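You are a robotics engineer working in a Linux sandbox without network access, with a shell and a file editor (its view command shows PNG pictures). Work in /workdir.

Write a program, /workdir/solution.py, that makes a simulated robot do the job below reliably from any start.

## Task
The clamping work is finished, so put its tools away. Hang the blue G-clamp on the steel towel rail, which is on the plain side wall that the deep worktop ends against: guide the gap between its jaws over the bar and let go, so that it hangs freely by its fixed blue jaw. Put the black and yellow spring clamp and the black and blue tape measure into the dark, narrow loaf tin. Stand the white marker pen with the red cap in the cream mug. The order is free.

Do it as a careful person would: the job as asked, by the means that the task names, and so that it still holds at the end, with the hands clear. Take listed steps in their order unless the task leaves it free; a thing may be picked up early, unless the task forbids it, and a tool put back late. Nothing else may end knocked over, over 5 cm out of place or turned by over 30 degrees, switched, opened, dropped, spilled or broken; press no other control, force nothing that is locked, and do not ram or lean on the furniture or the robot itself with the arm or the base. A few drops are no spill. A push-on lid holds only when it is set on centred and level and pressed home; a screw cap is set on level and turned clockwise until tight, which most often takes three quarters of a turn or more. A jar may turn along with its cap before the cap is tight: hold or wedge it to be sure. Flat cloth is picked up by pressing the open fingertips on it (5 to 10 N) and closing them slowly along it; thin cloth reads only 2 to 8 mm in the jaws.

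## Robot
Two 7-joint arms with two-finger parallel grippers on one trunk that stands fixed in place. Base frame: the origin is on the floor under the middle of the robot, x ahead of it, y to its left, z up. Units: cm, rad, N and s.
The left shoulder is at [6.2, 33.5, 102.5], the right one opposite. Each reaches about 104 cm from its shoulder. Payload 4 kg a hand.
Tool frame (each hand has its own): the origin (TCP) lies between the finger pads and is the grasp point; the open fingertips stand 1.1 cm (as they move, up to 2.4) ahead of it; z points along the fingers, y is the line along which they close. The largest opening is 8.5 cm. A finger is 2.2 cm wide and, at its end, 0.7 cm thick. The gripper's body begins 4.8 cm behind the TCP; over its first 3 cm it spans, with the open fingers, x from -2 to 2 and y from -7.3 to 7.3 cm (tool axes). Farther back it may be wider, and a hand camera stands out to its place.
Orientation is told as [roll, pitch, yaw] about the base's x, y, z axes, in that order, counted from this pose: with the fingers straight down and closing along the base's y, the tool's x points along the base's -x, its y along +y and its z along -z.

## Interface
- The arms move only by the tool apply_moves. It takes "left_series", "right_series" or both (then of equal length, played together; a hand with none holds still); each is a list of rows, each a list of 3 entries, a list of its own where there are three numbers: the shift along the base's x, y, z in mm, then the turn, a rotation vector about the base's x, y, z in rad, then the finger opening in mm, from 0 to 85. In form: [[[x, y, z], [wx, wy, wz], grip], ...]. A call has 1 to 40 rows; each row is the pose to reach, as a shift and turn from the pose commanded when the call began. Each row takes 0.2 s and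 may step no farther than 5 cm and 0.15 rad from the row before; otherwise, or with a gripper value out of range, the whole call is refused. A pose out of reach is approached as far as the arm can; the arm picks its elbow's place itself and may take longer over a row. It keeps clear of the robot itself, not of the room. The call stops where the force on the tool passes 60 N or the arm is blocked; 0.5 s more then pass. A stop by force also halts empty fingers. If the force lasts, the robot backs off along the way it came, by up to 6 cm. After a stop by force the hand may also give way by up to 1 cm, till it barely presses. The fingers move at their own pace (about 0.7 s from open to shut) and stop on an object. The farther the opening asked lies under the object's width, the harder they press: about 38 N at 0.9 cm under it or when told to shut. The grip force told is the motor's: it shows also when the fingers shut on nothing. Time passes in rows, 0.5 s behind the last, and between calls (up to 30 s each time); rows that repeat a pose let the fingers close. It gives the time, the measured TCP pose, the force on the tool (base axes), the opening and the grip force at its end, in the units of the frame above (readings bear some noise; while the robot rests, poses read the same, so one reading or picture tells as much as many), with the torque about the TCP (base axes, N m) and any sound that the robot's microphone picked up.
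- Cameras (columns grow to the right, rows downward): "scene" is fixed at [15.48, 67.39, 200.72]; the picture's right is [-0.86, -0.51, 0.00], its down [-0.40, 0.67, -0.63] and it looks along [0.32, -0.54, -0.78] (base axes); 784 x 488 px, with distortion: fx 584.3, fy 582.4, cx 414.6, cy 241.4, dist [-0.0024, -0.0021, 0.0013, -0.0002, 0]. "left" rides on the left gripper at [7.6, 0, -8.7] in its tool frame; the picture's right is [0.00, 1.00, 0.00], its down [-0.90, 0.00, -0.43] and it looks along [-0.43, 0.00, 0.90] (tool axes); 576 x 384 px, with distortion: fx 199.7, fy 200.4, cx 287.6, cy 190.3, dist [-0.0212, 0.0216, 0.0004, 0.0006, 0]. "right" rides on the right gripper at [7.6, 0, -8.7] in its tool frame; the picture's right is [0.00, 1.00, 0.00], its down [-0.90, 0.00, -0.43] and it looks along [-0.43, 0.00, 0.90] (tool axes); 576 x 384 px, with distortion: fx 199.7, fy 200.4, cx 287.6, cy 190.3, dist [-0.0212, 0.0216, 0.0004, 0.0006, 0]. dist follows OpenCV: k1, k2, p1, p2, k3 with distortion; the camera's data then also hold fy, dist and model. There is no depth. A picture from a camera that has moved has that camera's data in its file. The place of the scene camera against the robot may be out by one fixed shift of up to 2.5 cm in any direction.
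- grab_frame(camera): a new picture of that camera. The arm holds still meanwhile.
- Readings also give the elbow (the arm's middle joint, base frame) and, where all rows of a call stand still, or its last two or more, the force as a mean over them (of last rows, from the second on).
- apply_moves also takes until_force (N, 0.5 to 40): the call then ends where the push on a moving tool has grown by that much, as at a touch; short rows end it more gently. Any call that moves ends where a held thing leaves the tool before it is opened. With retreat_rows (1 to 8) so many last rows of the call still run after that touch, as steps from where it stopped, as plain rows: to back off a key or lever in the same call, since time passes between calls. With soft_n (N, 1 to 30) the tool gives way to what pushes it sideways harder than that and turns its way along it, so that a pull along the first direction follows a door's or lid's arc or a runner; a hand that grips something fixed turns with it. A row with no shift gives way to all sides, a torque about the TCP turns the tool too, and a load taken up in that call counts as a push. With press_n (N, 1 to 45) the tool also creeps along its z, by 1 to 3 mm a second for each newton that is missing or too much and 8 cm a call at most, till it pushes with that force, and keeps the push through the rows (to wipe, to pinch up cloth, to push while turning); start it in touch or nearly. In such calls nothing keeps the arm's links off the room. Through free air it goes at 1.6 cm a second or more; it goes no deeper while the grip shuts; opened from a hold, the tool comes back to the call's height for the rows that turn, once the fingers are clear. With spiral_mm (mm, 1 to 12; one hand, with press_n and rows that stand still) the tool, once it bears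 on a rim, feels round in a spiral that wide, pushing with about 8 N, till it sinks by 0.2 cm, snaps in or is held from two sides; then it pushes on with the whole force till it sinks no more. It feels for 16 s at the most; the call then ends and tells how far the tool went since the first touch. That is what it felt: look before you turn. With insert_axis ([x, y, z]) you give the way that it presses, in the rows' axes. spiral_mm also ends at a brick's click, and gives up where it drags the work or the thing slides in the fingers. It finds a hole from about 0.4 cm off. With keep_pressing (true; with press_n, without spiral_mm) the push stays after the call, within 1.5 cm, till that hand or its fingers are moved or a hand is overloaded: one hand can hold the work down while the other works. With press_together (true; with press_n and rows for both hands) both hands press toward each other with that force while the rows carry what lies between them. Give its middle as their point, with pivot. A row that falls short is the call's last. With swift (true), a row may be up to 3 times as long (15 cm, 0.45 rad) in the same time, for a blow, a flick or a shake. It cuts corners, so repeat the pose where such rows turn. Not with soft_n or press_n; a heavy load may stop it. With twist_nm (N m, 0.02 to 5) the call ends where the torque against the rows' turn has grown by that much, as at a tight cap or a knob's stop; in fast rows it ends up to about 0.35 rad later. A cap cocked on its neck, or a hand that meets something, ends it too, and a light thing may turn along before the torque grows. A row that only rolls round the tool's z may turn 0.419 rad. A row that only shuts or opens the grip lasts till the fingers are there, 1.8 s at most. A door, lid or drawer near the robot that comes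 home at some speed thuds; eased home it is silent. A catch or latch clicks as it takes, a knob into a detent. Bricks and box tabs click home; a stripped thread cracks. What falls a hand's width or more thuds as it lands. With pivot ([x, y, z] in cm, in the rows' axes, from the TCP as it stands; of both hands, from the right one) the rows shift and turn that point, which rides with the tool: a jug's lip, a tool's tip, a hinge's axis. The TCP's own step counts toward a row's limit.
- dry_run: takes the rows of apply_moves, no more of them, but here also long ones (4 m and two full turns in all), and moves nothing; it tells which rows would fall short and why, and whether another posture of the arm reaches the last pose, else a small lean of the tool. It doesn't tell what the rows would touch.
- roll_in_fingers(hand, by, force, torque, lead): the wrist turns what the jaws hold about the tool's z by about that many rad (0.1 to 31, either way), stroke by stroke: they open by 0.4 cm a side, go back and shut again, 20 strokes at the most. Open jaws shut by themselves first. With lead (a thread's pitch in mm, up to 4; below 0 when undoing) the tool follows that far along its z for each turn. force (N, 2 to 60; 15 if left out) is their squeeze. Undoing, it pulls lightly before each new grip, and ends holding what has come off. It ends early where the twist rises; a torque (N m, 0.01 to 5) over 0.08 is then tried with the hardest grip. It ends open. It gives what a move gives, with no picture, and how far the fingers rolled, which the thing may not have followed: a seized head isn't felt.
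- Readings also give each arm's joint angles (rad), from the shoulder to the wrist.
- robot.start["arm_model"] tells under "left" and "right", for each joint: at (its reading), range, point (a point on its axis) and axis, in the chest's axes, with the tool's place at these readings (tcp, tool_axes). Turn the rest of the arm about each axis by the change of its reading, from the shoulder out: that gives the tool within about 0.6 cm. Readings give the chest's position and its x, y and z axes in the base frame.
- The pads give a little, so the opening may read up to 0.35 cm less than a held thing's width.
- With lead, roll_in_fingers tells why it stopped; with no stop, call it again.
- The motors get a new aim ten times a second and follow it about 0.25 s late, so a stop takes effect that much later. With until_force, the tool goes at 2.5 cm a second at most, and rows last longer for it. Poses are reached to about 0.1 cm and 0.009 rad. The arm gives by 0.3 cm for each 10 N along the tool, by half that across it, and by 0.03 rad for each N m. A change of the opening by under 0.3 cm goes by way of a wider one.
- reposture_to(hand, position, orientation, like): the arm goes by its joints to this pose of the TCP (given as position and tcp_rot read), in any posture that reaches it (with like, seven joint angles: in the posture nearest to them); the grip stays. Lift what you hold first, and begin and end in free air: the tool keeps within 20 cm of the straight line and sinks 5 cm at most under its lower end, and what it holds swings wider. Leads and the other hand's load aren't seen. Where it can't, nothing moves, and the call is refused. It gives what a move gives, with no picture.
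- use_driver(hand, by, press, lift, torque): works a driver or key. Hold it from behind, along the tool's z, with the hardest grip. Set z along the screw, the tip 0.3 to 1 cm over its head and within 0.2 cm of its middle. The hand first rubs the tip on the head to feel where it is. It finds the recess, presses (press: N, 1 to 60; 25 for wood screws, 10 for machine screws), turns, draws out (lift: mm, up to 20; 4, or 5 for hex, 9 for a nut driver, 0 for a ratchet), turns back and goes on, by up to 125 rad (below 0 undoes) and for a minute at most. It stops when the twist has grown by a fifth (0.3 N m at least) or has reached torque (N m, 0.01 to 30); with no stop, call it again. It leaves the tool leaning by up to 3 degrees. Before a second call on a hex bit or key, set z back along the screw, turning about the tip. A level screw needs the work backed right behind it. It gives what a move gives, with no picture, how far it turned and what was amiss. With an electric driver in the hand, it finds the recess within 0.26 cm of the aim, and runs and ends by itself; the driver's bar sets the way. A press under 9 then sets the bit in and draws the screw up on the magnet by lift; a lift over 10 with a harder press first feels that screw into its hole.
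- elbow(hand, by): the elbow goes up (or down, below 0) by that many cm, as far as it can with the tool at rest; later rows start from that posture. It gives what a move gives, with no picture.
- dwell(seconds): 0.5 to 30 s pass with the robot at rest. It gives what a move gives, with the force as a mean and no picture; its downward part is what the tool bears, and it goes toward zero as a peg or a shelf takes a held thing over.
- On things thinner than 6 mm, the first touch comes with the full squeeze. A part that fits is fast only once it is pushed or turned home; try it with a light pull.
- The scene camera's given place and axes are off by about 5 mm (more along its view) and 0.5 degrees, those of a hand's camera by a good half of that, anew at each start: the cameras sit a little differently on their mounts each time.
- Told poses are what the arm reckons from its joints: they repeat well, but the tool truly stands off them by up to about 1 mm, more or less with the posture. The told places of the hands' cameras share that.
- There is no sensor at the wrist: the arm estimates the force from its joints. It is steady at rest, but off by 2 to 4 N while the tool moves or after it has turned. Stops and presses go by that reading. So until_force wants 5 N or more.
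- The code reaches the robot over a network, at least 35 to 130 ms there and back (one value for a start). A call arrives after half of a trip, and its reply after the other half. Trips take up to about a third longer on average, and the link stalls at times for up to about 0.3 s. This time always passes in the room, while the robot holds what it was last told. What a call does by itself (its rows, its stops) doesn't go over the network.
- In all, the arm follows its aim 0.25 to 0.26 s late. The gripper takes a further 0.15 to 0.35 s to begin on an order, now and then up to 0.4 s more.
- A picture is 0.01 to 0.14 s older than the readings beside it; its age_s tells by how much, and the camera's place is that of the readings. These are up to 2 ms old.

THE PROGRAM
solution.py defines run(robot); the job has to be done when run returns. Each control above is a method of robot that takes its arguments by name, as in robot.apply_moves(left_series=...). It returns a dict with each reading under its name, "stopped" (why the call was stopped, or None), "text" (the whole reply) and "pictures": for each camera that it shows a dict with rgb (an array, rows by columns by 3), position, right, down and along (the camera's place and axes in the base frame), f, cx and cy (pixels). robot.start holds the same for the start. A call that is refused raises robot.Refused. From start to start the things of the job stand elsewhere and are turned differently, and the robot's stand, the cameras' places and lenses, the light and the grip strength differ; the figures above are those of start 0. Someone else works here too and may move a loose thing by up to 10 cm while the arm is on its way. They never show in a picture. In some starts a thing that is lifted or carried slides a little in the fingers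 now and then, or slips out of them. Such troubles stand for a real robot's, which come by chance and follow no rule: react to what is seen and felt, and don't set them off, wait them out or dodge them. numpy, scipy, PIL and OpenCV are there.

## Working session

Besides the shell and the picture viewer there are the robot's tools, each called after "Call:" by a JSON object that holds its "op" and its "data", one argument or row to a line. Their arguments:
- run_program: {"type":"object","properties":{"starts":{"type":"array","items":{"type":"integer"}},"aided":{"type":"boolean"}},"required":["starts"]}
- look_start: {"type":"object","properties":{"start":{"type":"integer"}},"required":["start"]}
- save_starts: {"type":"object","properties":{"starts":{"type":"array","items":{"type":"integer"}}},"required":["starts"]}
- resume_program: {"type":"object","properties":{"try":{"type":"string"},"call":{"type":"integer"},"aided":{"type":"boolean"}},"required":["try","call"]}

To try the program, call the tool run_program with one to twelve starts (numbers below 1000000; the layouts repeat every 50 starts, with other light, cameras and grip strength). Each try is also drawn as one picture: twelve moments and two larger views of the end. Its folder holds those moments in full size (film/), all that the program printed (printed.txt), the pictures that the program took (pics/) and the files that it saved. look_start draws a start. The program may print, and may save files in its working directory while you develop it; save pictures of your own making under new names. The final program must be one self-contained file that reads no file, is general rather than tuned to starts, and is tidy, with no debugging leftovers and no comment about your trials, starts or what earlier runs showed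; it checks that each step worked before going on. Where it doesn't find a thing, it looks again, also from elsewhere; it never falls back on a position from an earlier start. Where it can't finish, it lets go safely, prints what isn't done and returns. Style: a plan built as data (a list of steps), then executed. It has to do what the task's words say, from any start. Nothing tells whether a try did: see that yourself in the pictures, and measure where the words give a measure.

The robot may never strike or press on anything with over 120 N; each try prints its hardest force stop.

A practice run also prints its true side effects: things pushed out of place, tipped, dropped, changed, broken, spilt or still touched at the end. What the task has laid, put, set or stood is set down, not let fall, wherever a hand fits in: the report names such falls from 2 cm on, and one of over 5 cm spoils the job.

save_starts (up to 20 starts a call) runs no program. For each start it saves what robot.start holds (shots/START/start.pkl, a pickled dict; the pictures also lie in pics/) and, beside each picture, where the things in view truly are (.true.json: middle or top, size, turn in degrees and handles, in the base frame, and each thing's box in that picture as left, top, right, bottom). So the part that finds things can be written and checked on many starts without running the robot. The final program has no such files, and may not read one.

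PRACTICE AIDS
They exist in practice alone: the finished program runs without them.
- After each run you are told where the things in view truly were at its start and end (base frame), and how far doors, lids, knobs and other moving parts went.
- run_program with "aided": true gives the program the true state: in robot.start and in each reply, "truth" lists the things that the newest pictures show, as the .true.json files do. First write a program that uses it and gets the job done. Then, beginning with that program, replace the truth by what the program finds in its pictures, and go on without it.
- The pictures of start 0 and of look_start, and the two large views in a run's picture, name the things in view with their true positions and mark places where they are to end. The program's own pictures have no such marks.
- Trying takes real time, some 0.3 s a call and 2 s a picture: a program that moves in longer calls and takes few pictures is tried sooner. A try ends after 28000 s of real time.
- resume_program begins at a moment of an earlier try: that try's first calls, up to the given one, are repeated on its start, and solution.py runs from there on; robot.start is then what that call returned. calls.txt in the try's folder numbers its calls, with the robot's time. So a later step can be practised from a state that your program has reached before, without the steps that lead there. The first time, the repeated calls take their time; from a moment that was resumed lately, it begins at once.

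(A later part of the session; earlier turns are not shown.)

```bash
cd /workdir && ls && cat src/a_geometry.py && cat src/b_robot.py
```

```text
dev.py
e1.py
e2.py
e3.py
mont.py
pics
runs
shots
solution.py
src
start0
stats.py
stats2.py
study.py
tab.py
view
xlib.py
"""Puts the clamping tools away: G-clamp on the towel rail, spring clamp and
tape measure in the loaf tin, marker pen in the mug.

Lengths are in cm, angles in rad. A pose is a 4 x 4 matrix in the base frame.
"""
import itertools
from dataclasses import dataclass, field

import cv2
import numpy as np
from scipy.spatial.transform import Rotation

HANDS = ("left", "right")
WORKTOP = 90.0
X, Y, Z = np.eye(3)
FINGERS_DOWN = np.diag([-1.0, 1.0, -1.0, 1.0])


class Setback(Exception):
    """A step did not work out; the message says what was seen or felt."""


# ---------------------------------------------------------------- geometry

def unit(v):
    v = np.asarray(v, float)
    return v / (np.linalg.norm(v, axis=-1, keepdims=True) + 1e-12)


def wrap(angle):
    return (angle + np.pi) % (2 * np.pi) - np.pi


def shift(*offset):
    """Translation by (x, y, z), or by each vector of an array."""
    offset = np.asarray(offset[0] if len(offset) == 1 else offset, float)
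    pose = np.tile(np.eye(4), offset.shape[:-1] + (1, 1))
    pose[..., :3, 3] = offset
    return pose


def turn(axis, angle):
    """Rotation about a unit axis by an angle, or by each angle of an array."""
    cross = np.zeros((4, 4))
    cross[:3, :3] = np.cross(np.eye(3), axis)
    angle = np.asarray(angle, float)[..., None, None]
    return np.eye(4) + np.sin(angle) * cross + (1 - np.cos(angle)) * (cross @ cross)


def flat(x, y, yaw, z=WORKTOP):
    return shift(x, y, z) @ turn(Z, yaw)


def inverse(pose):
    result = np.zeros_like(pose)
    result[..., :3, :3] = np.swapaxes(pose[..., :3, :3], -1, -2)
    result[..., :3, 3:] = -result[..., :3, :3] @ pose[..., :3, 3:]
    result[..., 3, 3] = 1
    return result


def carry(pose, points):
    """Points given in a pose's frame, as seen from outside it."""
    return points @ np.swapaxes(pose[..., :3, :3], -1, -2) + pose[..., None, :3, 3]


def yaw_of(pose):
    return np.arctan2(pose[1, 0], pose[0, 0])


def twist(start, end):
    """Shift and rotation vector that lead from one pose to another."""
    rotation = end[..., :3, :3] @ np.swapaxes(start[..., :3, :3], -1, -2)
    vector = Rotation.from_matrix(rotation.reshape(-1, 3, 3)).as_rotvec()
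    return end[..., :3, 3] - start[..., :3, 3], vector.reshape(rotation.shape[:-1])


def apart(a, b):
    """Distance and angle between two poses."""
    offset, vector = twist(a, b)
    return np.linalg.norm(offset, axis=-1), np.linalg.norm(vector, axis=-1)


def between(start, end, step, angle_step):
    """Evenly spaced poses after start, up to and including end."""
    offset, vector = twist(start, end)
    count = int(max(1, np.ceil(np.linalg.norm(offset) / step), np.ceil(np.linalg.norm(vector) / angle_step)))
    share = np.arange(1, count + 1)[:, None] / count
    poses = shift(start[:3, 3] + share * offset)
    poses[:, :3, :3] = Rotation.from_rotvec(share * vector).as_matrix() @ start[:3, :3]
    return poses


def combinations(*choices):
    """One array per list of choices, together covering every combination."""
    return [grid.ravel() for grid in np.meshgrid(*choices, indexing="ij")]


def beads(points, radius, spacing):
    """Balls (x, y, z, radius) strung along a polyline."""
    points = np.asarray(points, float)
    run = np.r_[0, np.cumsum(np.linalg.norm(np.diff(points, axis=0), axis=1))]
    places = np.linspace(0, run[-1], int(np.ceil(run[-1] / spacing)) + 1)
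    columns = [np.interp(places, run, column) for column in points.T]
    return np.stack(columns + [np.full(len(places), radius)], axis=1)


@dataclass
class Box:
    pose: np.ndarray
    half: tuple
    rounding: float = 0.0

    def distance(self, points):
        excess = np.abs((points - self.pose[:3, 3]) @ self.pose[:3, :3]) - self.half
        outside = np.maximum(excess, 0)
        inside = np.minimum(np.maximum(np.maximum(excess[..., 0], excess[..., 1]), excess[..., 2]), 0)
        return np.sqrt(np.einsum("...i,...i", outside, outside)) + inside - self.rounding


def gap(centres, radii, obstacles):
    """Least distance of each set of balls from the obstacles."""
    least = np.full(centres.shape[:-2], 99.0)
    for obstacle in obstacles:
        least = np.minimum(least, (obstacle.distance(centres) - radii).min(axis=-1))
    return least


def clearance(poses, balls, obstacles):
    """Least distance from the obstacles of balls that ride on each pose."""
    return gap(carry(poses, balls[:, :3]), balls[:, 3], obstacles)


# ------------------------------------------------------- the robot's shape

CAMERA_IN_TOOL = np.array([[0, -0.903, -0.43, 7.6], [1, 0, 0, 0], [0, -0.43, 0.903, -8.7], [0, 0, 0, 1]])
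HAND_BODY = np.array([
    [0, 1.2, -6.6, 1.9], [0, -1.2, -6.6, 1.9], [0, 1.9, -8.6, 2.3], [0, -1.9, -8.6, 2.3],
    [0, 0, -12.3, 4.3], [0, 0, -16, 4.0], [0, 0, -20, 4.0], [0, 0, -24.5, 4.4],
    [8.1, 0, -10, 2.5], [-4.3, 0, -10.3, 2.8],
    [6, -3.3, -15.3, 2.4], [6, 0, -15.3, 2.4], [6, 3.3, -15.3, 2.4]])
TRUNK = [Box(shift(4.5, 0, 71), (13, 47, 3)), Box(shift(0, 0, 35), (0, 0, 35), 10),
         Box(shift(-4, 0, 112), (0, 0, 38), 3), Box(shift(-3, 0, 155), (7, 13, 9))]


def fingertip(opening):
    """How far the fingertips stand ahead of the TCP; the linkage swings them forward as it shuts."""
    return np.sqrt(5.75 ** 2 - (opening / 2 - 0.57) ** 2) - 3.3


def finger_balls(opening, spacing=1.3):
    """Balls along the edges of both fingers and their linkages."""
    tip, inner = fingertip(opening), opening / 2
    swing = np.arctan2(tip + 3.3, inner - 0.57) - 0.99
    knuckle = [inner + 2.5, tip - 5.1]
    crank = [3.06 + 3.17 * np.cos(swing), 3.17 * np.sin(swing) - 8.35]
    outlines = [(1.1, 0.0, [[inner, tip - 3.7], [inner, tip]]),
                (1.1, 0.0, [[inner + 0.7, tip], [inner + 0.7, tip - 0.3]]),
                (0.6, 0.55, [[inner + 0.8, tip - 1.2], [inner + 0.8, tip - 4.0]]),
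                (1.1, 0.65, [[inner + 1.3, tip - 4.5], knuckle]),
                (1.3, 0.7, [knuckle, crank])]
    return np.vstack([beads([[sx * half, sy * y, z] for y, z in line], radius, spacing)
                      for half, radius, line in outlines for sx in (-1, 1) for sy in (-1, 1)])


def hand_balls(opening, spacing=1.3):
    return np.vstack([finger_balls(opening, spacing), HAND_BODY])


class Arm:
    """Kinematics of one arm; every method works on whole arrays of postures or poses."""

    SWIVELS = np.radians(np.arange(-90, 91, 15))
    LINKS = [(1, 3, 0.0, 7.0), (1, 3, 0.2, 6.0), (1, 3, 0.4, 5.5), (1, 3, 0.6, 5.5), (1, 3, 0.8, 6.0),
             (1, 3, 1.0, 7.0), (3, 5, 0.25, 6.0), (3, 5, 0.5, 5.0), (3, 5, 0.75, 5.0), (3, 5, 1.0, 6.0)]
    RADII = np.array([link[3] for link in LINKS])

    def __init__(self, model, chest):
        self.points = np.array(model["point"] + [model["tcp"]], float)
        self.axes = unit(model["axis"])
        self.low, self.high = np.array(model["range"]).T
        tool = np.array(model["tool_axes"]).T
        for i, angle in enumerate(model["at"]):
            back = turn(self.axes[i], -angle)[:3, :3]
            self.points[i + 1:] = (self.points[i + 1:] - self.points[i]) @ back.T + self.points[i]
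            self.axes[i + 1:] = self.axes[i + 1:] @ back.T
            tool = back @ tool
        self.points += chest
        self.tool = Rotation.from_matrix(tool).as_matrix()
        self.shoulder = np.r_[self.points[0, :2], self.points[1, 2]]
        self.upper, self.fore, self.hand = np.diff(self.points[[1, 3, 5, 7], 2])
        self.sense = np.sign(self.axes.sum(axis=1))

    def chain(self, q):
        """Joint places, joint axes and tool pose."""
        rotation = np.broadcast_to(np.eye(3), q.shape[:-1] + (3, 3))
        places, axes = [np.broadcast_to(self.points[0], q.shape[:-1] + (3,))], []
        for i in range(7):
            axes.append(rotation @ self.axes[i])
            rotation = rotation @ turn(self.axes[i], q[..., i])[..., :3, :3]
            places.append(places[-1] + rotation @ (self.points[i + 1] - self.points[i]))
        pose = shift(places[-1])
        pose[..., :3, :3] = rotation @ self.tool
        return np.stack(places, axis=-2), np.stack(axes, axis=-2), pose

    def links(self, places):
        """Centres of the balls that cover the arm from shoulder to wrist."""
        return np.stack([(1 - share) * places[..., a, :] + share * places[..., b, :]
                         for a, b, share, _ in self.LINKS], axis=-2)

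    def slack(self, poses):
        """How far the wrist is from being too far from, or too near to, the shoulder."""
        span = np.linalg.norm(poses[..., :3, 3] - self.hand * poses[..., :3, 2] - self.shoulder, axis=-1)
        return np.minimum(self.upper + self.fore - span, span - 25.0)

    def margin(self, q):
        """Least angle left to a joint's end."""
        return np.minimum(q - self.low, self.high - q).min(axis=-1)

    def postures(self, poses):
        """Approximate postures for each pose: every elbow swivel, shoulder flip and wrist flip."""
        poses = poses[:, None]
        line = poses[..., :3, 3] - self.hand * poses[..., :3, 2] - self.shoulder
        span = np.linalg.norm(line, axis=-1, keepdims=True)
        line = line / span
        rise = np.arccos(np.clip((self.upper ** 2 + span ** 2 - self.fore ** 2) / (2 * self.upper * span), -1, 1))
        bend = np.arccos(np.clip((span ** 2 - self.upper ** 2 - self.fore ** 2) / (2 * self.upper * self.fore), -1, 1))
        side = unit(np.cross(line, Z))
        out = np.cos(self.SWIVELS)[:, None] * np.cross(side, line) + np.sin(self.SWIVELS)[:, None] * side
        upper, hinge = np.cos(rise) * line + np.sin(rise) * out, np.cross(out, line)
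        shoulder = np.stack([np.cross(hinge, upper), hinge, upper], axis=-1)
        forearm = shoulder @ turn(Y, bend[..., 0])[..., :3, :3]
        wrist = np.swapaxes(forearm, -1, -2) @ poses[..., :3, :3] @ self.tool.T
        bend = np.broadcast_to(bend, upper.shape[:-1] + (1,))
        branches = [np.concatenate([self._euler(shoulder, a), bend, self._euler(wrist, b)], axis=-1)
                    for a in (1, -1) for b in (1, -1)]
        return wrap(np.concatenate(branches, axis=1) * self.sense)

    @staticmethod
    def _euler(m, sign):
        return np.stack([np.arctan2(sign * m[..., 1, 2], sign * m[..., 0, 2]),
                         sign * np.arccos(np.clip(m[..., 2, 2], -1, 1)),
                         np.arctan2(sign * m[..., 2, 1], -sign * m[..., 2, 0])], axis=-1)

    def follow(self, q, poses, rounds=4):
        """The postures nearest to q that reach the poses, and whether they do."""
        for _ in range(rounds):
            places, axes, pose = self.chain(q)
            offset, vector = twist(pose, poses)
            jacobian = np.concatenate([np.cross(axes, places[..., 7:, :] - places[..., :7, :]) / 30, axes], axis=-1)
            error = np.concatenate([offset / 30, vector], axis=-1)[..., None]
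            normal = np.swapaxes(jacobian, -1, -2) @ jacobian + 1e-3 * np.eye(6)
            q = q + np.clip((jacobian @ np.linalg.solve(normal, error))[..., 0], -0.4, 0.4)
        distance, angle = apart(self.chain(q)[2], poses)
        return q, (distance < 0.25) & (angle < 0.02)
```

```bash
cd /workdir && cat src/c_shapes.py && cat dev.py && cat mont.py && cat stats.py
```

```text
# ------------------------------------------------------ the things' shapes

@dataclass
class Part:
    """A convex piece of a thing; its colour is empty where it has no telling one."""
    colour: str
    corners: np.ndarray
    box: Box


def rod(colour, start, end, width, height=None):
    """A straight piece: round if no height is given, else a bar with blunt edges."""
    start, end = np.array(start, float), np.array(end, float)
    along = unit(end - start)
    across = unit(np.cross(Z, along)) if abs(along[2]) < 0.99 else Y
    pose = shift((start + end) / 2)
    pose[:3, :3] = np.stack([along, across, np.cross(along, across)], axis=1)
    half = np.array([np.linalg.norm(end - start), width, height or width]) / 2
    angles = np.linspace(0, 2 * np.pi, 16 if width > 4 else 8, endpoint=False) + np.pi / 8
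    ring = np.stack([np.cos(angles), np.sin(angles)], axis=1)
    ring = ring / np.abs(ring).max(axis=1, keepdims=True) if height or width <= 4 else ring
    corners = np.vstack([np.c_[np.full(len(ring), side), ring] for side in (-1, 1)]) * half
    if height:
        return Part(colour, carry(pose, corners), Box(pose, half))
    return Part(colour, carry(pose, corners), Box(pose, half * [1, 0.8, 0.8], 0.1 * half[1]))


def rods(colour, line, width, height):
    """Bars along a polyline in the plane z = 0, lapping a little so that bends stay closed."""
    line = np.c_[line, np.zeros(len(line))]
    return [rod(colour, a - 0.2 * unit(b - a), b + 0.2 * unit(b - a), width, height) for a, b in zip(line, line[1:])]


def block(colour, corners):
    corners = np.array(corners, float)
    low, high = corners.min(axis=0), corners.max(axis=0)
    return Part(colour, corners, Box(shift((low + high) / 2), (high - low) / 2))


@dataclass
class Shape:
    """A thing's parts, the colour to seek it by, and the attitudes it can rest in."""
    parts: list
    key: str
    rests: list
    symmetric: bool = False

    def __post_init__(self):
        self.corners = np.vstack([part.corners for part in self.parts])
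        self.spans = np.cumsum([0] + [len(part.corners) for part in self.parts])
        self.middles = np.array([part.box.pose[:3, 3] for part in self.parts])
        self.colours = sorted({part.colour for part in self.parts} - {""})
        self.radius = np.linalg.norm(self.corners, axis=1).max()
        points = np.vstack([self.corners, self.middles])
        spread = np.unique(np.round(points / 0.8), axis=0, return_index=True)[1]
        self.balls = np.c_[points[spread], np.zeros(len(spread))]

    def boxes(self, pose):
        return [Box(pose @ part.box.pose, part.box.half, part.box.rounding) for part in self.parts]


def g_clamp_shape():
    """x runs from the screw's handle to the fixed jaw, y from the jaws to the spine."""
    line = [(-3.6, -1.2), (-3.6, 1.1), (-2.85, 3.0), (-0.95, 3.75), (6.2, 3.75), (8.1, 3.0), (8.85, 1.1), (8.85, -2.0)]
    parts = rods("blue", line, 2.2, 1.5) + [
        rod("blue", (7.6, -2.3, 0), (8.7, -2.3, 0), 2.2), rod("blue", (-4.8, -2.3, 0), (-2.5, -2.3, 0), 2.4),
        rod("", (-9.7, -2.3, 0), (-4.8, -2.3, 0), 1.2), rod("", (-2.5, -2.3, 0), (1.9, -2.3, 0), 1.2),
        rod("", (1.9, -2.3, 0), (2.8, -2.3, 0), 2.2), rod("", (-9.1, -5.0, 0), (-9.1, 1.0, 0), 0.6)]
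    return Shape(parts, "blue", [shift(0, 0, 1.3), shift(0, 0, 1.3) @ turn(X, np.pi)])


def spring_clamp_shape():
    """x runs from the handles to the jaws."""
    parts = [rod("yellow", (5.5, 0, 0), (7.55, 0, 0), 1.45, 2.0), rod("", (0.6, 0, -1.1), (0.6, 0, 1.1), 1.4)]
    for side in (-1, 1):
        parts += rods("dark", np.array([(-3.4, 3.0), (0, 2.2), (4.2, 2.0), (6.0, 1.2)]) * [1, side], 1.45, 1.9)
        parts += [rod("yellow", (-7.7, 3.9 * side, 0), (-3.1, 3.6 * side, 0), 1.15, 2.1),
                  rod("dark", (-6.3, 3.35 * side, 0), (-3.4, 2.7 * side, 0), 0.7, 1.7)]
    return Shape(parts, "yellow", [shift(0, 0, 1.25)])


def tape_shape():
    """It stands on its flat side; y is the axis of its spool."""
    arc = np.linspace(0, np.pi, 9)
    outline = list(zip(3.3 * np.cos(arc) - 0.1, 3.2 * np.sin(arc) + 0.1)) + [(-3.4, -3.2), (3.3, -3.2)]
    parts = [block("dark", [(x, y, z) for x, z in outline for y in (-1.5, 1.5)]),
             rod("blue", (-0.2, -1.7, 0.1), (-0.2, -1.5, 0.1), 5.2), rod("blue", (-0.2, 1.5, 0.1), (-0.2, 1.7, 0.1), 5.2),
             rod("blue", (1.3, 0, 3.2), (2.6, 0, 2.4), 1.5, 0.6),
             rod("", (-2.1, -1.8, 0.1), (1.7, -1.8, 0.1), 0.1, 2.3), rod("", (-1.2, 1.9, 0.4), (0.8, 1.9, 0.4), 0.1, 4.4)]
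    lying = [shift(0, 0, 1.7) @ turn(X, side * np.pi / 2) for side in (-1, 1)]
    return Shape(parts, "blue", [shift(0, 0, 3.3)] + lying)


def marker_shape():
    """x runs from the foot to the cap."""
    parts = [rod("red", (1.9, 0, 0), (6.7, 0, 0), 1.8), rod("red", (-6.75, 0, 0), (-6.1, 0, 0), 1.6)]
    parts += [rod("white", (x, 0, 0), (x + 2.6, 0, 0), 1.7) for x in (-6.1, -3.5, -0.9)]
    return Shape(parts, "red", [shift(0, 0, 0.9)])


def tin_shape():
    """x runs along the tin; the origin is on the worktop."""
    levels = [(10.7, 4.8, 0), (11.6, 5.7, 0), (12.35, 6.4, 6.9)]
    corners = [(sx * (x - a), sy * (y - b), z) for x, y, z in levels[::2]
               for sx in (-1, 1) for sy in (-1, 1) for a, b in ((0, 1.4), (0.4, 0.4), (1.4, 0))]
    return Shape([block("dark", corners)], "dark", [np.eye(4)], symmetric=True)


def mug_shape():
    """x points to the handle; the origin is on the worktop."""
    handle = [(3.8, 0, 8.0), (6.3, 0, 7.9), (7.2, 0, 6.2), (6.3, 0, 3.6), (3.8, 0, 2.4)]
    parts = [rod("cream", (0, 0, 0.2), (0, 0, 9.5), 7.8)]
    return Shape(parts + [rod("cream", a, b, 1.4, 0.9) for a, b in zip(handle, handle[1:])], "cream", [np.eye(4)])


G_CLAMP, SPRING_CLAMP, TAPE, MARKER, TIN, MUG = (
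    "G-clamp", "spring clamp", "tape measure", "marker pen", "loaf tin", "mug")
SHAPES = {G_CLAMP: g_clamp_shape(), SPRING_CLAMP: spring_clamp_shape(), TAPE: tape_shape(),
          MARKER: marker_shape(), TIN: tin_shape(), MUG: mug_shape()}
import json,pickle,os,numpy as np
def load(s):
    d=pickle.load(open(f'/workdir/shots/{s}/start.pkl','rb'))
    T={}
    for c in ['scene','left','right']:
        for t in json.load(open(f'/workdir/shots/{s}/pics/000_{c}.true.json'))['things']: T.setdefault(t['name'],t)
    return d,T
SS=sorted(int(s) for s in os.listdir('/workdir/shots'))
import cv2
def proj(c,P):
    P=np.asarray(P,float); d=P-c['position']
    z=d@c['along']; x=d@c['right']/z; y=d@c['down']/z
    k1,k2,p1,p2,k3=c['dist']; r=x*x+y*y; s=1+k1*r+k2*r*r+k3*r**3
    return np.stack([c['f']*(x*s+2*p1*x*y+p2*(r+2*x*x))+c['cx'],c['fy']*(y*s+p1*(r+2*y*y)+2*p2*x*y)+c['cy']],-1)
def ortho(c,o,ex,ey,xr,yr,ppc=35,grid=True):
    xs=np.arange(xr[0],xr[1],1/ppc); ys=np.arange(yr[1],yr[0],-1/ppc)
    P=np.array(o)+xs[None,:,None]*np.array(ex)+ys[:,None,None]*np.array(ey)
    uv=proj(c,P).astype(np.float32)
    im=cv2.remap(c['rgb'][...,::-1].copy(),uv[...,0],uv[...,1],cv2.INTER_CUBIC)
    im=np.clip(im*1.35,0,255).astype(np.uint8)
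    if grid:
        for x in range(int(np.ceil(xr[0])),int(xr[1])+1):
            for y in range(int(np.ceil(yr[0])),int(yr[1])+1):
                cv2.circle(im,(int((x-xr[0])*ppc),int((yr[1]-y)*ppc)),2 if x%5==0 and y%5==0 else 1,(0,0,255) if x*y==0 else (0,255,0),-1)
    return im
def fr(t,z):
    a=np.radians(t['yaw']); c=t.get('centre',t.get('top'))
    return [c[0],c[1],z],[np.cos(a),np.sin(a),0],[-np.sin(a),np.cos(a),0]
def ray(c,u,v): return c['along']+c['right']*(u-c['cx'])/c['f']+c['down']*(v-c['cy'])/c['fy']
def onz(c,u,v,z):
    d=ray(c,u,v); return c['position']+d*(z-c['position'][2])/d[2]
def onx(c,u,v,x):
    d=ray(c,u,v); return c['position']+d*(x-c['position'][0])/d[0]
def pic(path):
    c=json.load(open(path[:-4]+'.json')); c={k:(np.array(v) if isinstance(v,list) else v) for k,v in c.items()}
    c['rgb']=cv2.imread(path)[...,::-1].copy(); return c
TN={'G-clamp':'g clamp','spring clamp':'spring clamp','tape measure':'tape measure','marker pen':'marker pen','loaf tin':'loaf tin','mug':'mug'}
def true_pose(name,T):
    t=T.get(TN.get(name,name))
    if t is None: return None
    a=np.radians(t['yaw']); c=np.array(t.get('centre',t.get('top')),float)
    P=np.eye(4); P[:2,:2]=[[np.cos(a),-np.sin(a)],[np.sin(a),np.cos(a)]]
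    if name=='spring clamp': c+=P[:3,1]*-2.15; c[2]+=.05
    if name=='mug':
        if 'centre' in t: c+=P[:3,0]*-1.85
        c[2]=90
    if name=='loaf tin': c[2]=90
    if name=='towel rail': c[2]=110; P[:2,:2]=P[:2,:2]@[[0,-1],[1,0]]
    P[:3,3]=c; return P
import sys,cv2,numpy as np
def mont(files,out,cols,scale=1.0,labels=None):
    ims=[cv2.imread(f) if isinstance(f,str) else f for f in files]
    ims=[cv2.resize(i,None,fx=scale,fy=scale,interpolation=cv2.INTER_AREA if scale<1 else cv2.INTER_CUBIC) for i in ims]
    h=max(i.shape[0] for i in ims);w=max(i.shape[1] for i in ims)
    rows=(len(ims)+cols-1)//cols
    M=np.zeros((rows*h,cols*w,3),np.uint8)
    for k,i in enumerate(ims):
        y,x=k//cols*h,k%cols*w
        M[y:y+i.shape[0],x:x+i.shape[1]]=i
        if labels: cv2.putText(M,str(labels[k]),(x+4,y+16),0,0.55,(0,255,255),2)
    cv2.imwrite(out,M)
if __name__=='__main__':
    out,cols,scale=sys.argv[1],int(sys.argv[2]),float(sys.argv[3])
    fs=sys.argv[4:]
    mont(fs,out,cols,scale,[f.split('/')[-1][:-4] for f in fs])
exec(''.join(open(f'src/{f}.py').read() for f in ('a_geometry','b_robot','c_shapes')))
from dev import *
from mont import mont
def draw(c,name,P,shape):
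    L=np.zeros(shape,np.uint8); S=SHAPES[name]
    uv=proj(c,carry(P,S.corners)); dep=np.linalg.norm(carry(P,S.middles)-c['position'],axis=1)
    for i in np.argsort(-dep):
        h=cv2.convexHull((uv[S.spans[i]:S.spans[i+1]]*16).astype(np.int32)); col=S.parts[i].colour
        cv2.fillConvexPoly(L,h,1+S.colours.index(col) if col else 9,shift=4)
    return L
L=pickle.load(open('runs/003_start29/log.pkl','rb')); d,T=load(29)
P=[r['pictures'][c] for _,c,r in L]
ims=[]
for i,n in [(2,G_CLAMP),(3,G_CLAMP),(6,SPRING_CLAMP),(8,SPRING_CLAMP),(9,TAPE),(6,TAPE),(13,MARKER),(7,MUG),(15,MUG),(10,TIN),(5,TIN),(7,TIN)]:
    c=dict(P[i]); k=3; c.update(f=c['f']*k,fy=c['fy']*k,cx=c['cx']*k+1,cy=c['cy']*k+1); im=cv2.resize(c['rgb'][...,::-1],None,fx=k,fy=k,interpolation=cv2.INTER_CUBIC)
    Lb=draw(c,n,true_pose(n,T),im.shape[:2]); e=(cv2.dilate(Lb,np.ones((2,2)))!=Lb); im[e]=(0,255,0)
    x,y,w,h=cv2.boundingRect(Lb); s=max(w,int(h*1.4))+30; cx,cy=x+w//2,y+h//2
    M=np.array([[380/s,0,190-cx*380/s],[0,380/s,135-cy*380/s]]); ims.append(cv2.warpAffine(im,M,(380,270),flags=cv2.INTER_AREA))
mont(ims,'view/a.png',4)
```

```bash
cd /workdir && cat xlib.py && cat e3.py && cat study.py && cat stats2.py && ls runs runs/*/ | head -80
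```

```text
import numpy as np, cv2, pickle, time
from scipy.spatial.transform import Rotation as Rot
R0=np.diag([-1.,1,-1])
def rot_of(rpy): return Rot.from_euler('xyz',rpy).as_matrix()@R0
def rpy_of(R): return Rot.from_matrix(R@R0.T).as_euler('xyz')
def rv(v): return Rot.from_rotvec(v).as_matrix()
def unit(v): v=np.array(v,float); return v/np.linalg.norm(v)
class X:
    def __init__(s,robot):
        s.r=robot; s.last=robot.start
        s.p={h:np.array(robot.start[h+'_position']) for h in('left','right')}
        s.R={h:rot_of(robot.start[h+'_tcp_rot']) for h in('left','right')}
        s.g={'left':85,'right':85}; s.log=[]
    def sync(s,h):
        s.p[h]=np.array(s.last[h+'_position']); s.R[h]=rot_of(s.last[h+'_tcp_rot'])
    def rows(s,h,p,R,g,step=4,astep=.13):
        d=np.array(p)-s.p[h]; w=Rot.from_matrix(R@s.R[h].T).as_rotvec()
        n=int(max(1,np.ceil(np.linalg.norm(d)/step),np.ceil(np.linalg.norm(w)/astep)))
        return [[(d*10*k/n).tolist(),(w*k/n).tolist(),g] for k in range(1,n+1)]
    def move(s,h,p,R=None,g=None,step=4,hold=0,**kw):
        R=s.R[h] if R is None else R
        g=s.g[h] if g is None else g
        rows=s.rows(h,p,R,g,step); rows+=[rows[-1]]*hold
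        s.last=s.r.apply_moves(**{h+'_series':rows},**kw); s.g[h]=g
        s.p[h]=np.array(p,float); s.R[h]=R
        e=np.linalg.norm(np.array(s.last[h+'_position'])-p)
        print(h,'move',np.round(p,1),'err %.2f'%e,s.last['stopped'],s.last[h+'_joint angles'],s.last[h+'_elbow'],s.last[h+'_gripper_width'],s.last[h+'_ft_force'],'t',s.last['time_s'])
        if e>1 or s.last['stopped']: s.sync(h); print(s.last['text'])
        return s.last
    def look(s,cam,tag=''):
        r=s.r.grab_frame(camera=cam); s.log.append((tag,cam,r)); return r
    def save(s): pickle.dump(s.log,open('log.pkl','wb'))
def camera_pose(eye,target,up):
    al=unit(np.array(target)-eye); ri=unit(np.cross(al,up)); dn=np.cross(al,ri)
    Cw=np.stack([ri,dn,al],1); Ct=np.stack([[0,1,0],unit([-.903,0,-.43]),unit([-.43,0,.903])],1)
    R=Cw@Ct.T
    return np.array(eye)-R@np.array([7.6,0,-8.7]),R
def truth(r): return {t['name']:t for t in r['truth']} if isinstance(r['truth'],list) else r['truth']
def run(robot):
    x=X(robot); T={}
    def rep(h,p,R):
        r=robot.reposture_to(hand=h,position=list(map(float,p)),orientation=rpy_of(R).tolist())
        x.last=r; x.p[h]=np.array(p,float); x.R[h]=R
    def pick(h,p,yaw,g,lean=0,roll=0):
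        R=rv([0,0,yaw])@rv([0,lean,0])@rv([roll,0,0])@R0
        rep(h,np.array(p)+[0,0,13],R)
        x.move(h,np.array(p)-R[:,2]*6,g=g); x.look(h,'hover')
        x.move(h,p,step=1,until_force=8)
        x.move(h,p,g=0,hold=2); x.look(h,'shut')
        print('grip',x.last[h+'_gripper_width'],x.last[h+'_gripper_force'])
        x.move(h,np.array(p)+[0,0,14],step=2); x.look(h,'lifted')
        r=robot.dwell(seconds=1); print(r[h+'_ft_force'],r[h+'_ft_torque'],r[h+'_gripper_width'])
    def at(t,u,v,z):
        a=np.radians(t['yaw']); c=t['centre']
        return [c[0]+u*np.cos(a)-v*np.sin(a),c[1]+u*np.sin(a)+v*np.cos(a),z]
    T=dict(T); T['g clamp']=dict(centre=[54.7,-17.4,91.3],yaw=79.); T['spring clamp']=dict(centre=[52.7,4.9,91.2],yaw=-90.)
    t=T['g clamp']; R=x.R['right']; x.g['right']=0
    x.move('right',[45,-10,112],rv([0,0,-1.38])@R);
    p,Rc=camera_pose(np.array([45,15,112.]),[45,-10,108],[0,0,-1]); rep('left',p,Rc); x.look('left','g side'); x.look('right','own'); x.look('scene')
    x.move('right',[45,-12,112],rv([0,0,-1.38+1.57])@R); x.look('left','g side')
    rep('left',[35,25,120],R0)
    x.move('right',np.array(at(t,1.5,3.75,102.6)),R); x.move('right',at(t,1.5,3.75,92.7),step=1.5); x.move('right',x.p['right'],g=50,hold=1); x.move('right',x.p['right']+[0,0,14]); x.move('right',[35,-30,120])
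    t=T['spring clamp']
    pick('left',at(t,-2,-2.15-2.6,92.7),np.radians(t['yaw'])+np.radians(13),35)
    x.look('scene')
    x.move('left',x.p['left']+[0,0,-13.8],step=1.5); x.move('left',x.p['left'],g=35,hold=1); x.move('left',x.p['left']+[0,0,12]); x.look('left','after')
    pick('left',at(t,1.0,-2.15,92.4),np.radians(t['yaw']),70)
    x.look('scene')
    x.move('left',[62,15-2,105]); x.look('left','over tin')
    x.move('left',[64,15-2,102]); x.move('left',[64,15-2,91],step=1,until_force=6); x.look('left','in tin'); x.look('scene')
    print(x.log[-1][2]['truth'][0])
    x.move('left',x.p['left']+[0,0,.5]); x.move('left',x.p['left'],g=65,hold=1); x.move('left',x.p['left']+[-2,0,10]); x.look('left','after')
    x.save()
exec(open('src/a_geometry.py').read()+open('src/b_robot.py').read())
from dev import load,SS
import time
np.set_printoptions(precision=2,suppress=True,linewidth=200)
d,T=load(0)
arms={h:Arm(d['arm_model'][h],np.array(d['chest position'])) for h in HANDS}
def tp(t,z=WORKTOP):
    c=t.get('centre',t.get('top')); return flat(c[0],c[1],np.radians(t['yaw']),z)
def reach(arm,poses,obst):
    ok=arm.slack(poses)>1.0
    out=np.zeros(len(poses),bool)
    if ok.any():
        q=arm.postures(poses[ok]); m=arm.margin(q)>0.12
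        q=q[:,:13]; m=m.reshape(len(q),4,13).any(1)
        pl=arm.chain(q)[0]
        c=gap(arm.links(pl)[...,1:,:],Arm.RADII[1:],obst)>2
        out[ok]=(m&c).any(1)
    return out
if __name__=='__main__':
  for h in HANDS:
    q=np.array(d[h+'_joint angles']); P=arms[h].chain(q)[2]; print(P[:3,3],d[h+'_position'])
    qs=arms[h].postures(P[None])[0]; e=apart(arms[h].chain(qs)[2],P); print(e[0].max(),e[1].max()); q2,ok=arms[h].follow(qs,np.tile(P,(len(qs),1,1))); print(ok.mean())
  names=[];G=[]
  for nm,(x,y,a) in {'spine':(2.0,3.75,0),'arm':(-3.6,0.3,np.pi/2),'corner':(-2.7,2.8,np.pi/4)}.items():
    for lean in (-45,-30,-15,0,15,30,45,55):
        for fl in (0,1):
            names.append((nm,lean,fl)); G.append(flat(x,y,a,1.3)@turn(Y,np.radians(lean))@FINGERS_DOWN@turn(Z,np.pi*fl)@shift(0,0,-1.2))
  G=np.array(G); hb=hand_balls(4.0)
  for s in SS:
    d,T=load(s)
    rail=tp(T['towel rail'],110)@turn(Z,np.pi/2)
    room=[Box(rail@shift(0,-58.5,0),(300,50,300)),Box(rail@shift(74,60,-65),(40,80,45))]+TRUNK
    bar=[Box(rail,(20,0,0),.8),Box(rail@shift(20,-4,0),(0,4,0),.8),Box(rail@shift(-20,-4,0),(0,4,0),.8)]
    hang=np.zeros(len(G),int)
    for u in (-12,-6,0,6,12,15):
        O=rail@shift(u,0,0)@turn(Y,-np.pi/2)@shift(-6.9,-1,-1.25)
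        ok=np.ones(len(G),bool)
        for D in (shift(0,0,0),shift(1.7,0,0),shift(1.7,7,0)):
            P=O@D@G; ok&=reach(arms['right'],P,room+bar)&(clearance(P,hb,room+bar)>.7)
        hang+=ok
    O=tp(T['g clamp']); pick={h:reach(arms[h],O@G,room)&(clearance(O@G,HAND_BODY,room)>1.5) for h in HANDS}
    direct=[names[i] for i in np.nonzero((hang>0)&pick['right'])[0]]
    dist=lambda n,h:np.linalg.norm(tp(T[n])[:2,3]-arms[h].shoulder[:2]) if n in T else 0
    print(s,int(T['loaf tin']['yaw']+90),'hang',(hang>0).sum(),'pickL/R',pick['left'].sum(),pick['right'].sum(),'direct',len(direct),sorted({n[0][:2]+str(n[1]) for n in direct})[:5],'dist g %.0f/%.0f'%(dist('g clamp','left'),dist('g clamp','right')),*['%s %.0f'%(n[:2],dist(n,'left')) for n in ('spring clamp','tape measure','marker pen','loaf tin','mug')])
    if s in(0,1,14,29): print('   ',sorted({n[0][:2]+str(n[1]) for n,k in zip(names,hang) if k}))
src=open('stats.py').read(); exec(src[:src.index("L=pickle")])
np.set_printoptions(precision=2,suppress=True,linewidth=200)
def feats(rgb):
    g=np.log(cv2.GaussianBlur(rgb.astype(np.float32),(0,0),0.6)+6)
    lum=g.mean(2); br=lum>np.percentile(lum,50)
    g=g-np.median(g[br]-lum[br][:,None],axis=0); 
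    return np.dstack([g[...,0]-g[...,1],g[...,1]-g[...,2],lum])
rows={}
for s in SS:
    d,T=load(s); c=d['pictures']['scene']; F=feats(c['rgb'])
    # crude shift from the g clamp's blue and the marker's red
    best=None
    Ls={n:draw(c,n,true_pose(n,T),F.shape[:2]) for n in SHAPES if true_pose(n,T) is not None}
    m=(Ls[G_CLAMP]==1).astype(np.float32); b=np.clip(-F[...,1],0,.4); m2=(Ls[MARKER]==1).astype(np.float32); r=np.clip(F[...,0],0,.6)
    sc=[( (np.roll(m,(dy,dx),(0,1))*b).sum()+(np.roll(m2,(dy,dx),(0,1))*r).sum(),dx,dy) for dx in range(-16,17,2) for dy in range(-16,17,2)]
    _,dx,dy=max(sc); print(s,(dx,dy),end=' ')
    for n,Lb in Ls.items():
        Lb=np.roll(Lb,(dy,dx),(0,1)); ring=(cv2.dilate(Lb,np.ones((61,61)))>0)&(cv2.dilate(Lb,np.ones((25,25)))==0); ref=np.percentile(F[...,2][ring],70)
        for k,col in enumerate(SHAPES[n].colours):
            m=cv2.erode((Lb==k+1).astype(np.uint8),np.ones((3,3)))>0
            if m.sum()>8: rows.setdefault((n,col),[]).append(np.percentile(F[m]-[0,0,ref],[20,50,80],axis=0))
        near=(cv2.dilate(Lb,np.ones((11,11)))>0)&(cv2.dilate(Lb,np.ones((5,5)))==0)
        rows.setdefault((n,'near'),[]).append(np.percentile(F[near]-[0,0,ref],[20,50,80],axis=0))
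    t=true_pose(TIN,T); u=proj(c,carry(t,np.array([[33,11.5,4.4],[25,11.5,4.4]]))).astype(int)+[dx,dy]
    if (u[:,1]<480).all(): rows.setdefault(('batten',''),[]).append(np.percentile(F[u[0,1]-4:u[0,1]+5,u[0,0]-8:u[0,0]+9].reshape(-1,3)-[0,0,ref],[20,50,80],axis=0))
print()
for k,v in rows.items():
    v=np.array(v); print(k,len(v))
    print('    ',*[f'{nm}: p20 {np.percentile(v[:,0,j],[5,50])} med {np.percentile(v[:,1,j],[3,50,97])} p80 {np.percentile(v[:,2,j],[50,95])}' for j,nm in enumerate(['rg','gb','L'])])
runs:
003_start29
004_start0
005_start29
006_start29

runs/003_start29/:
calls.txt
film
film.png
log.pkl
pics
printed.txt
solution.py

runs/004_start0/:
calls.txt
film
film.png
log.pkl
pics
printed.txt
solution.py

runs/005_start29/:
calls.txt
film
film.png
pics
printed.txt
solution.py

runs/006_start29/:
calls.txt
film
film.png
log.pkl
pics
printed.txt
solution.py
```

View /workdir/start0/pics/000_scene.png

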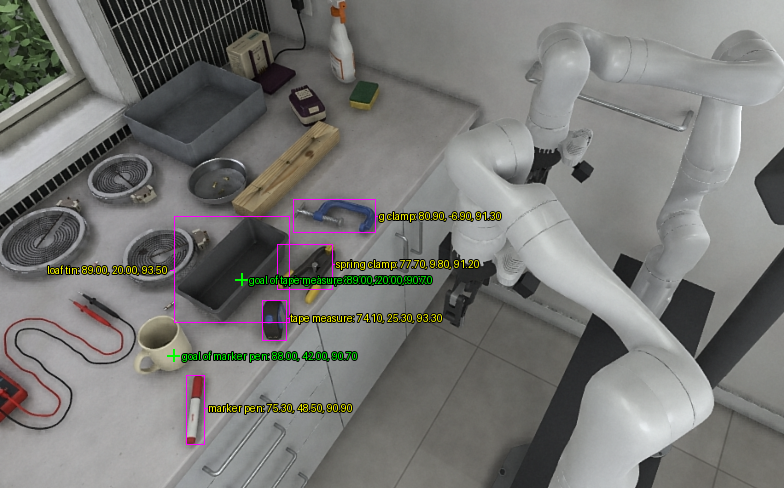

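```bash
cd /workdir && python mont.py view/a.png 3 0.8 shots/{1,2,3,5,8,12,17,22,29}/pics/000_scene.png
```

```text
(no output)
```

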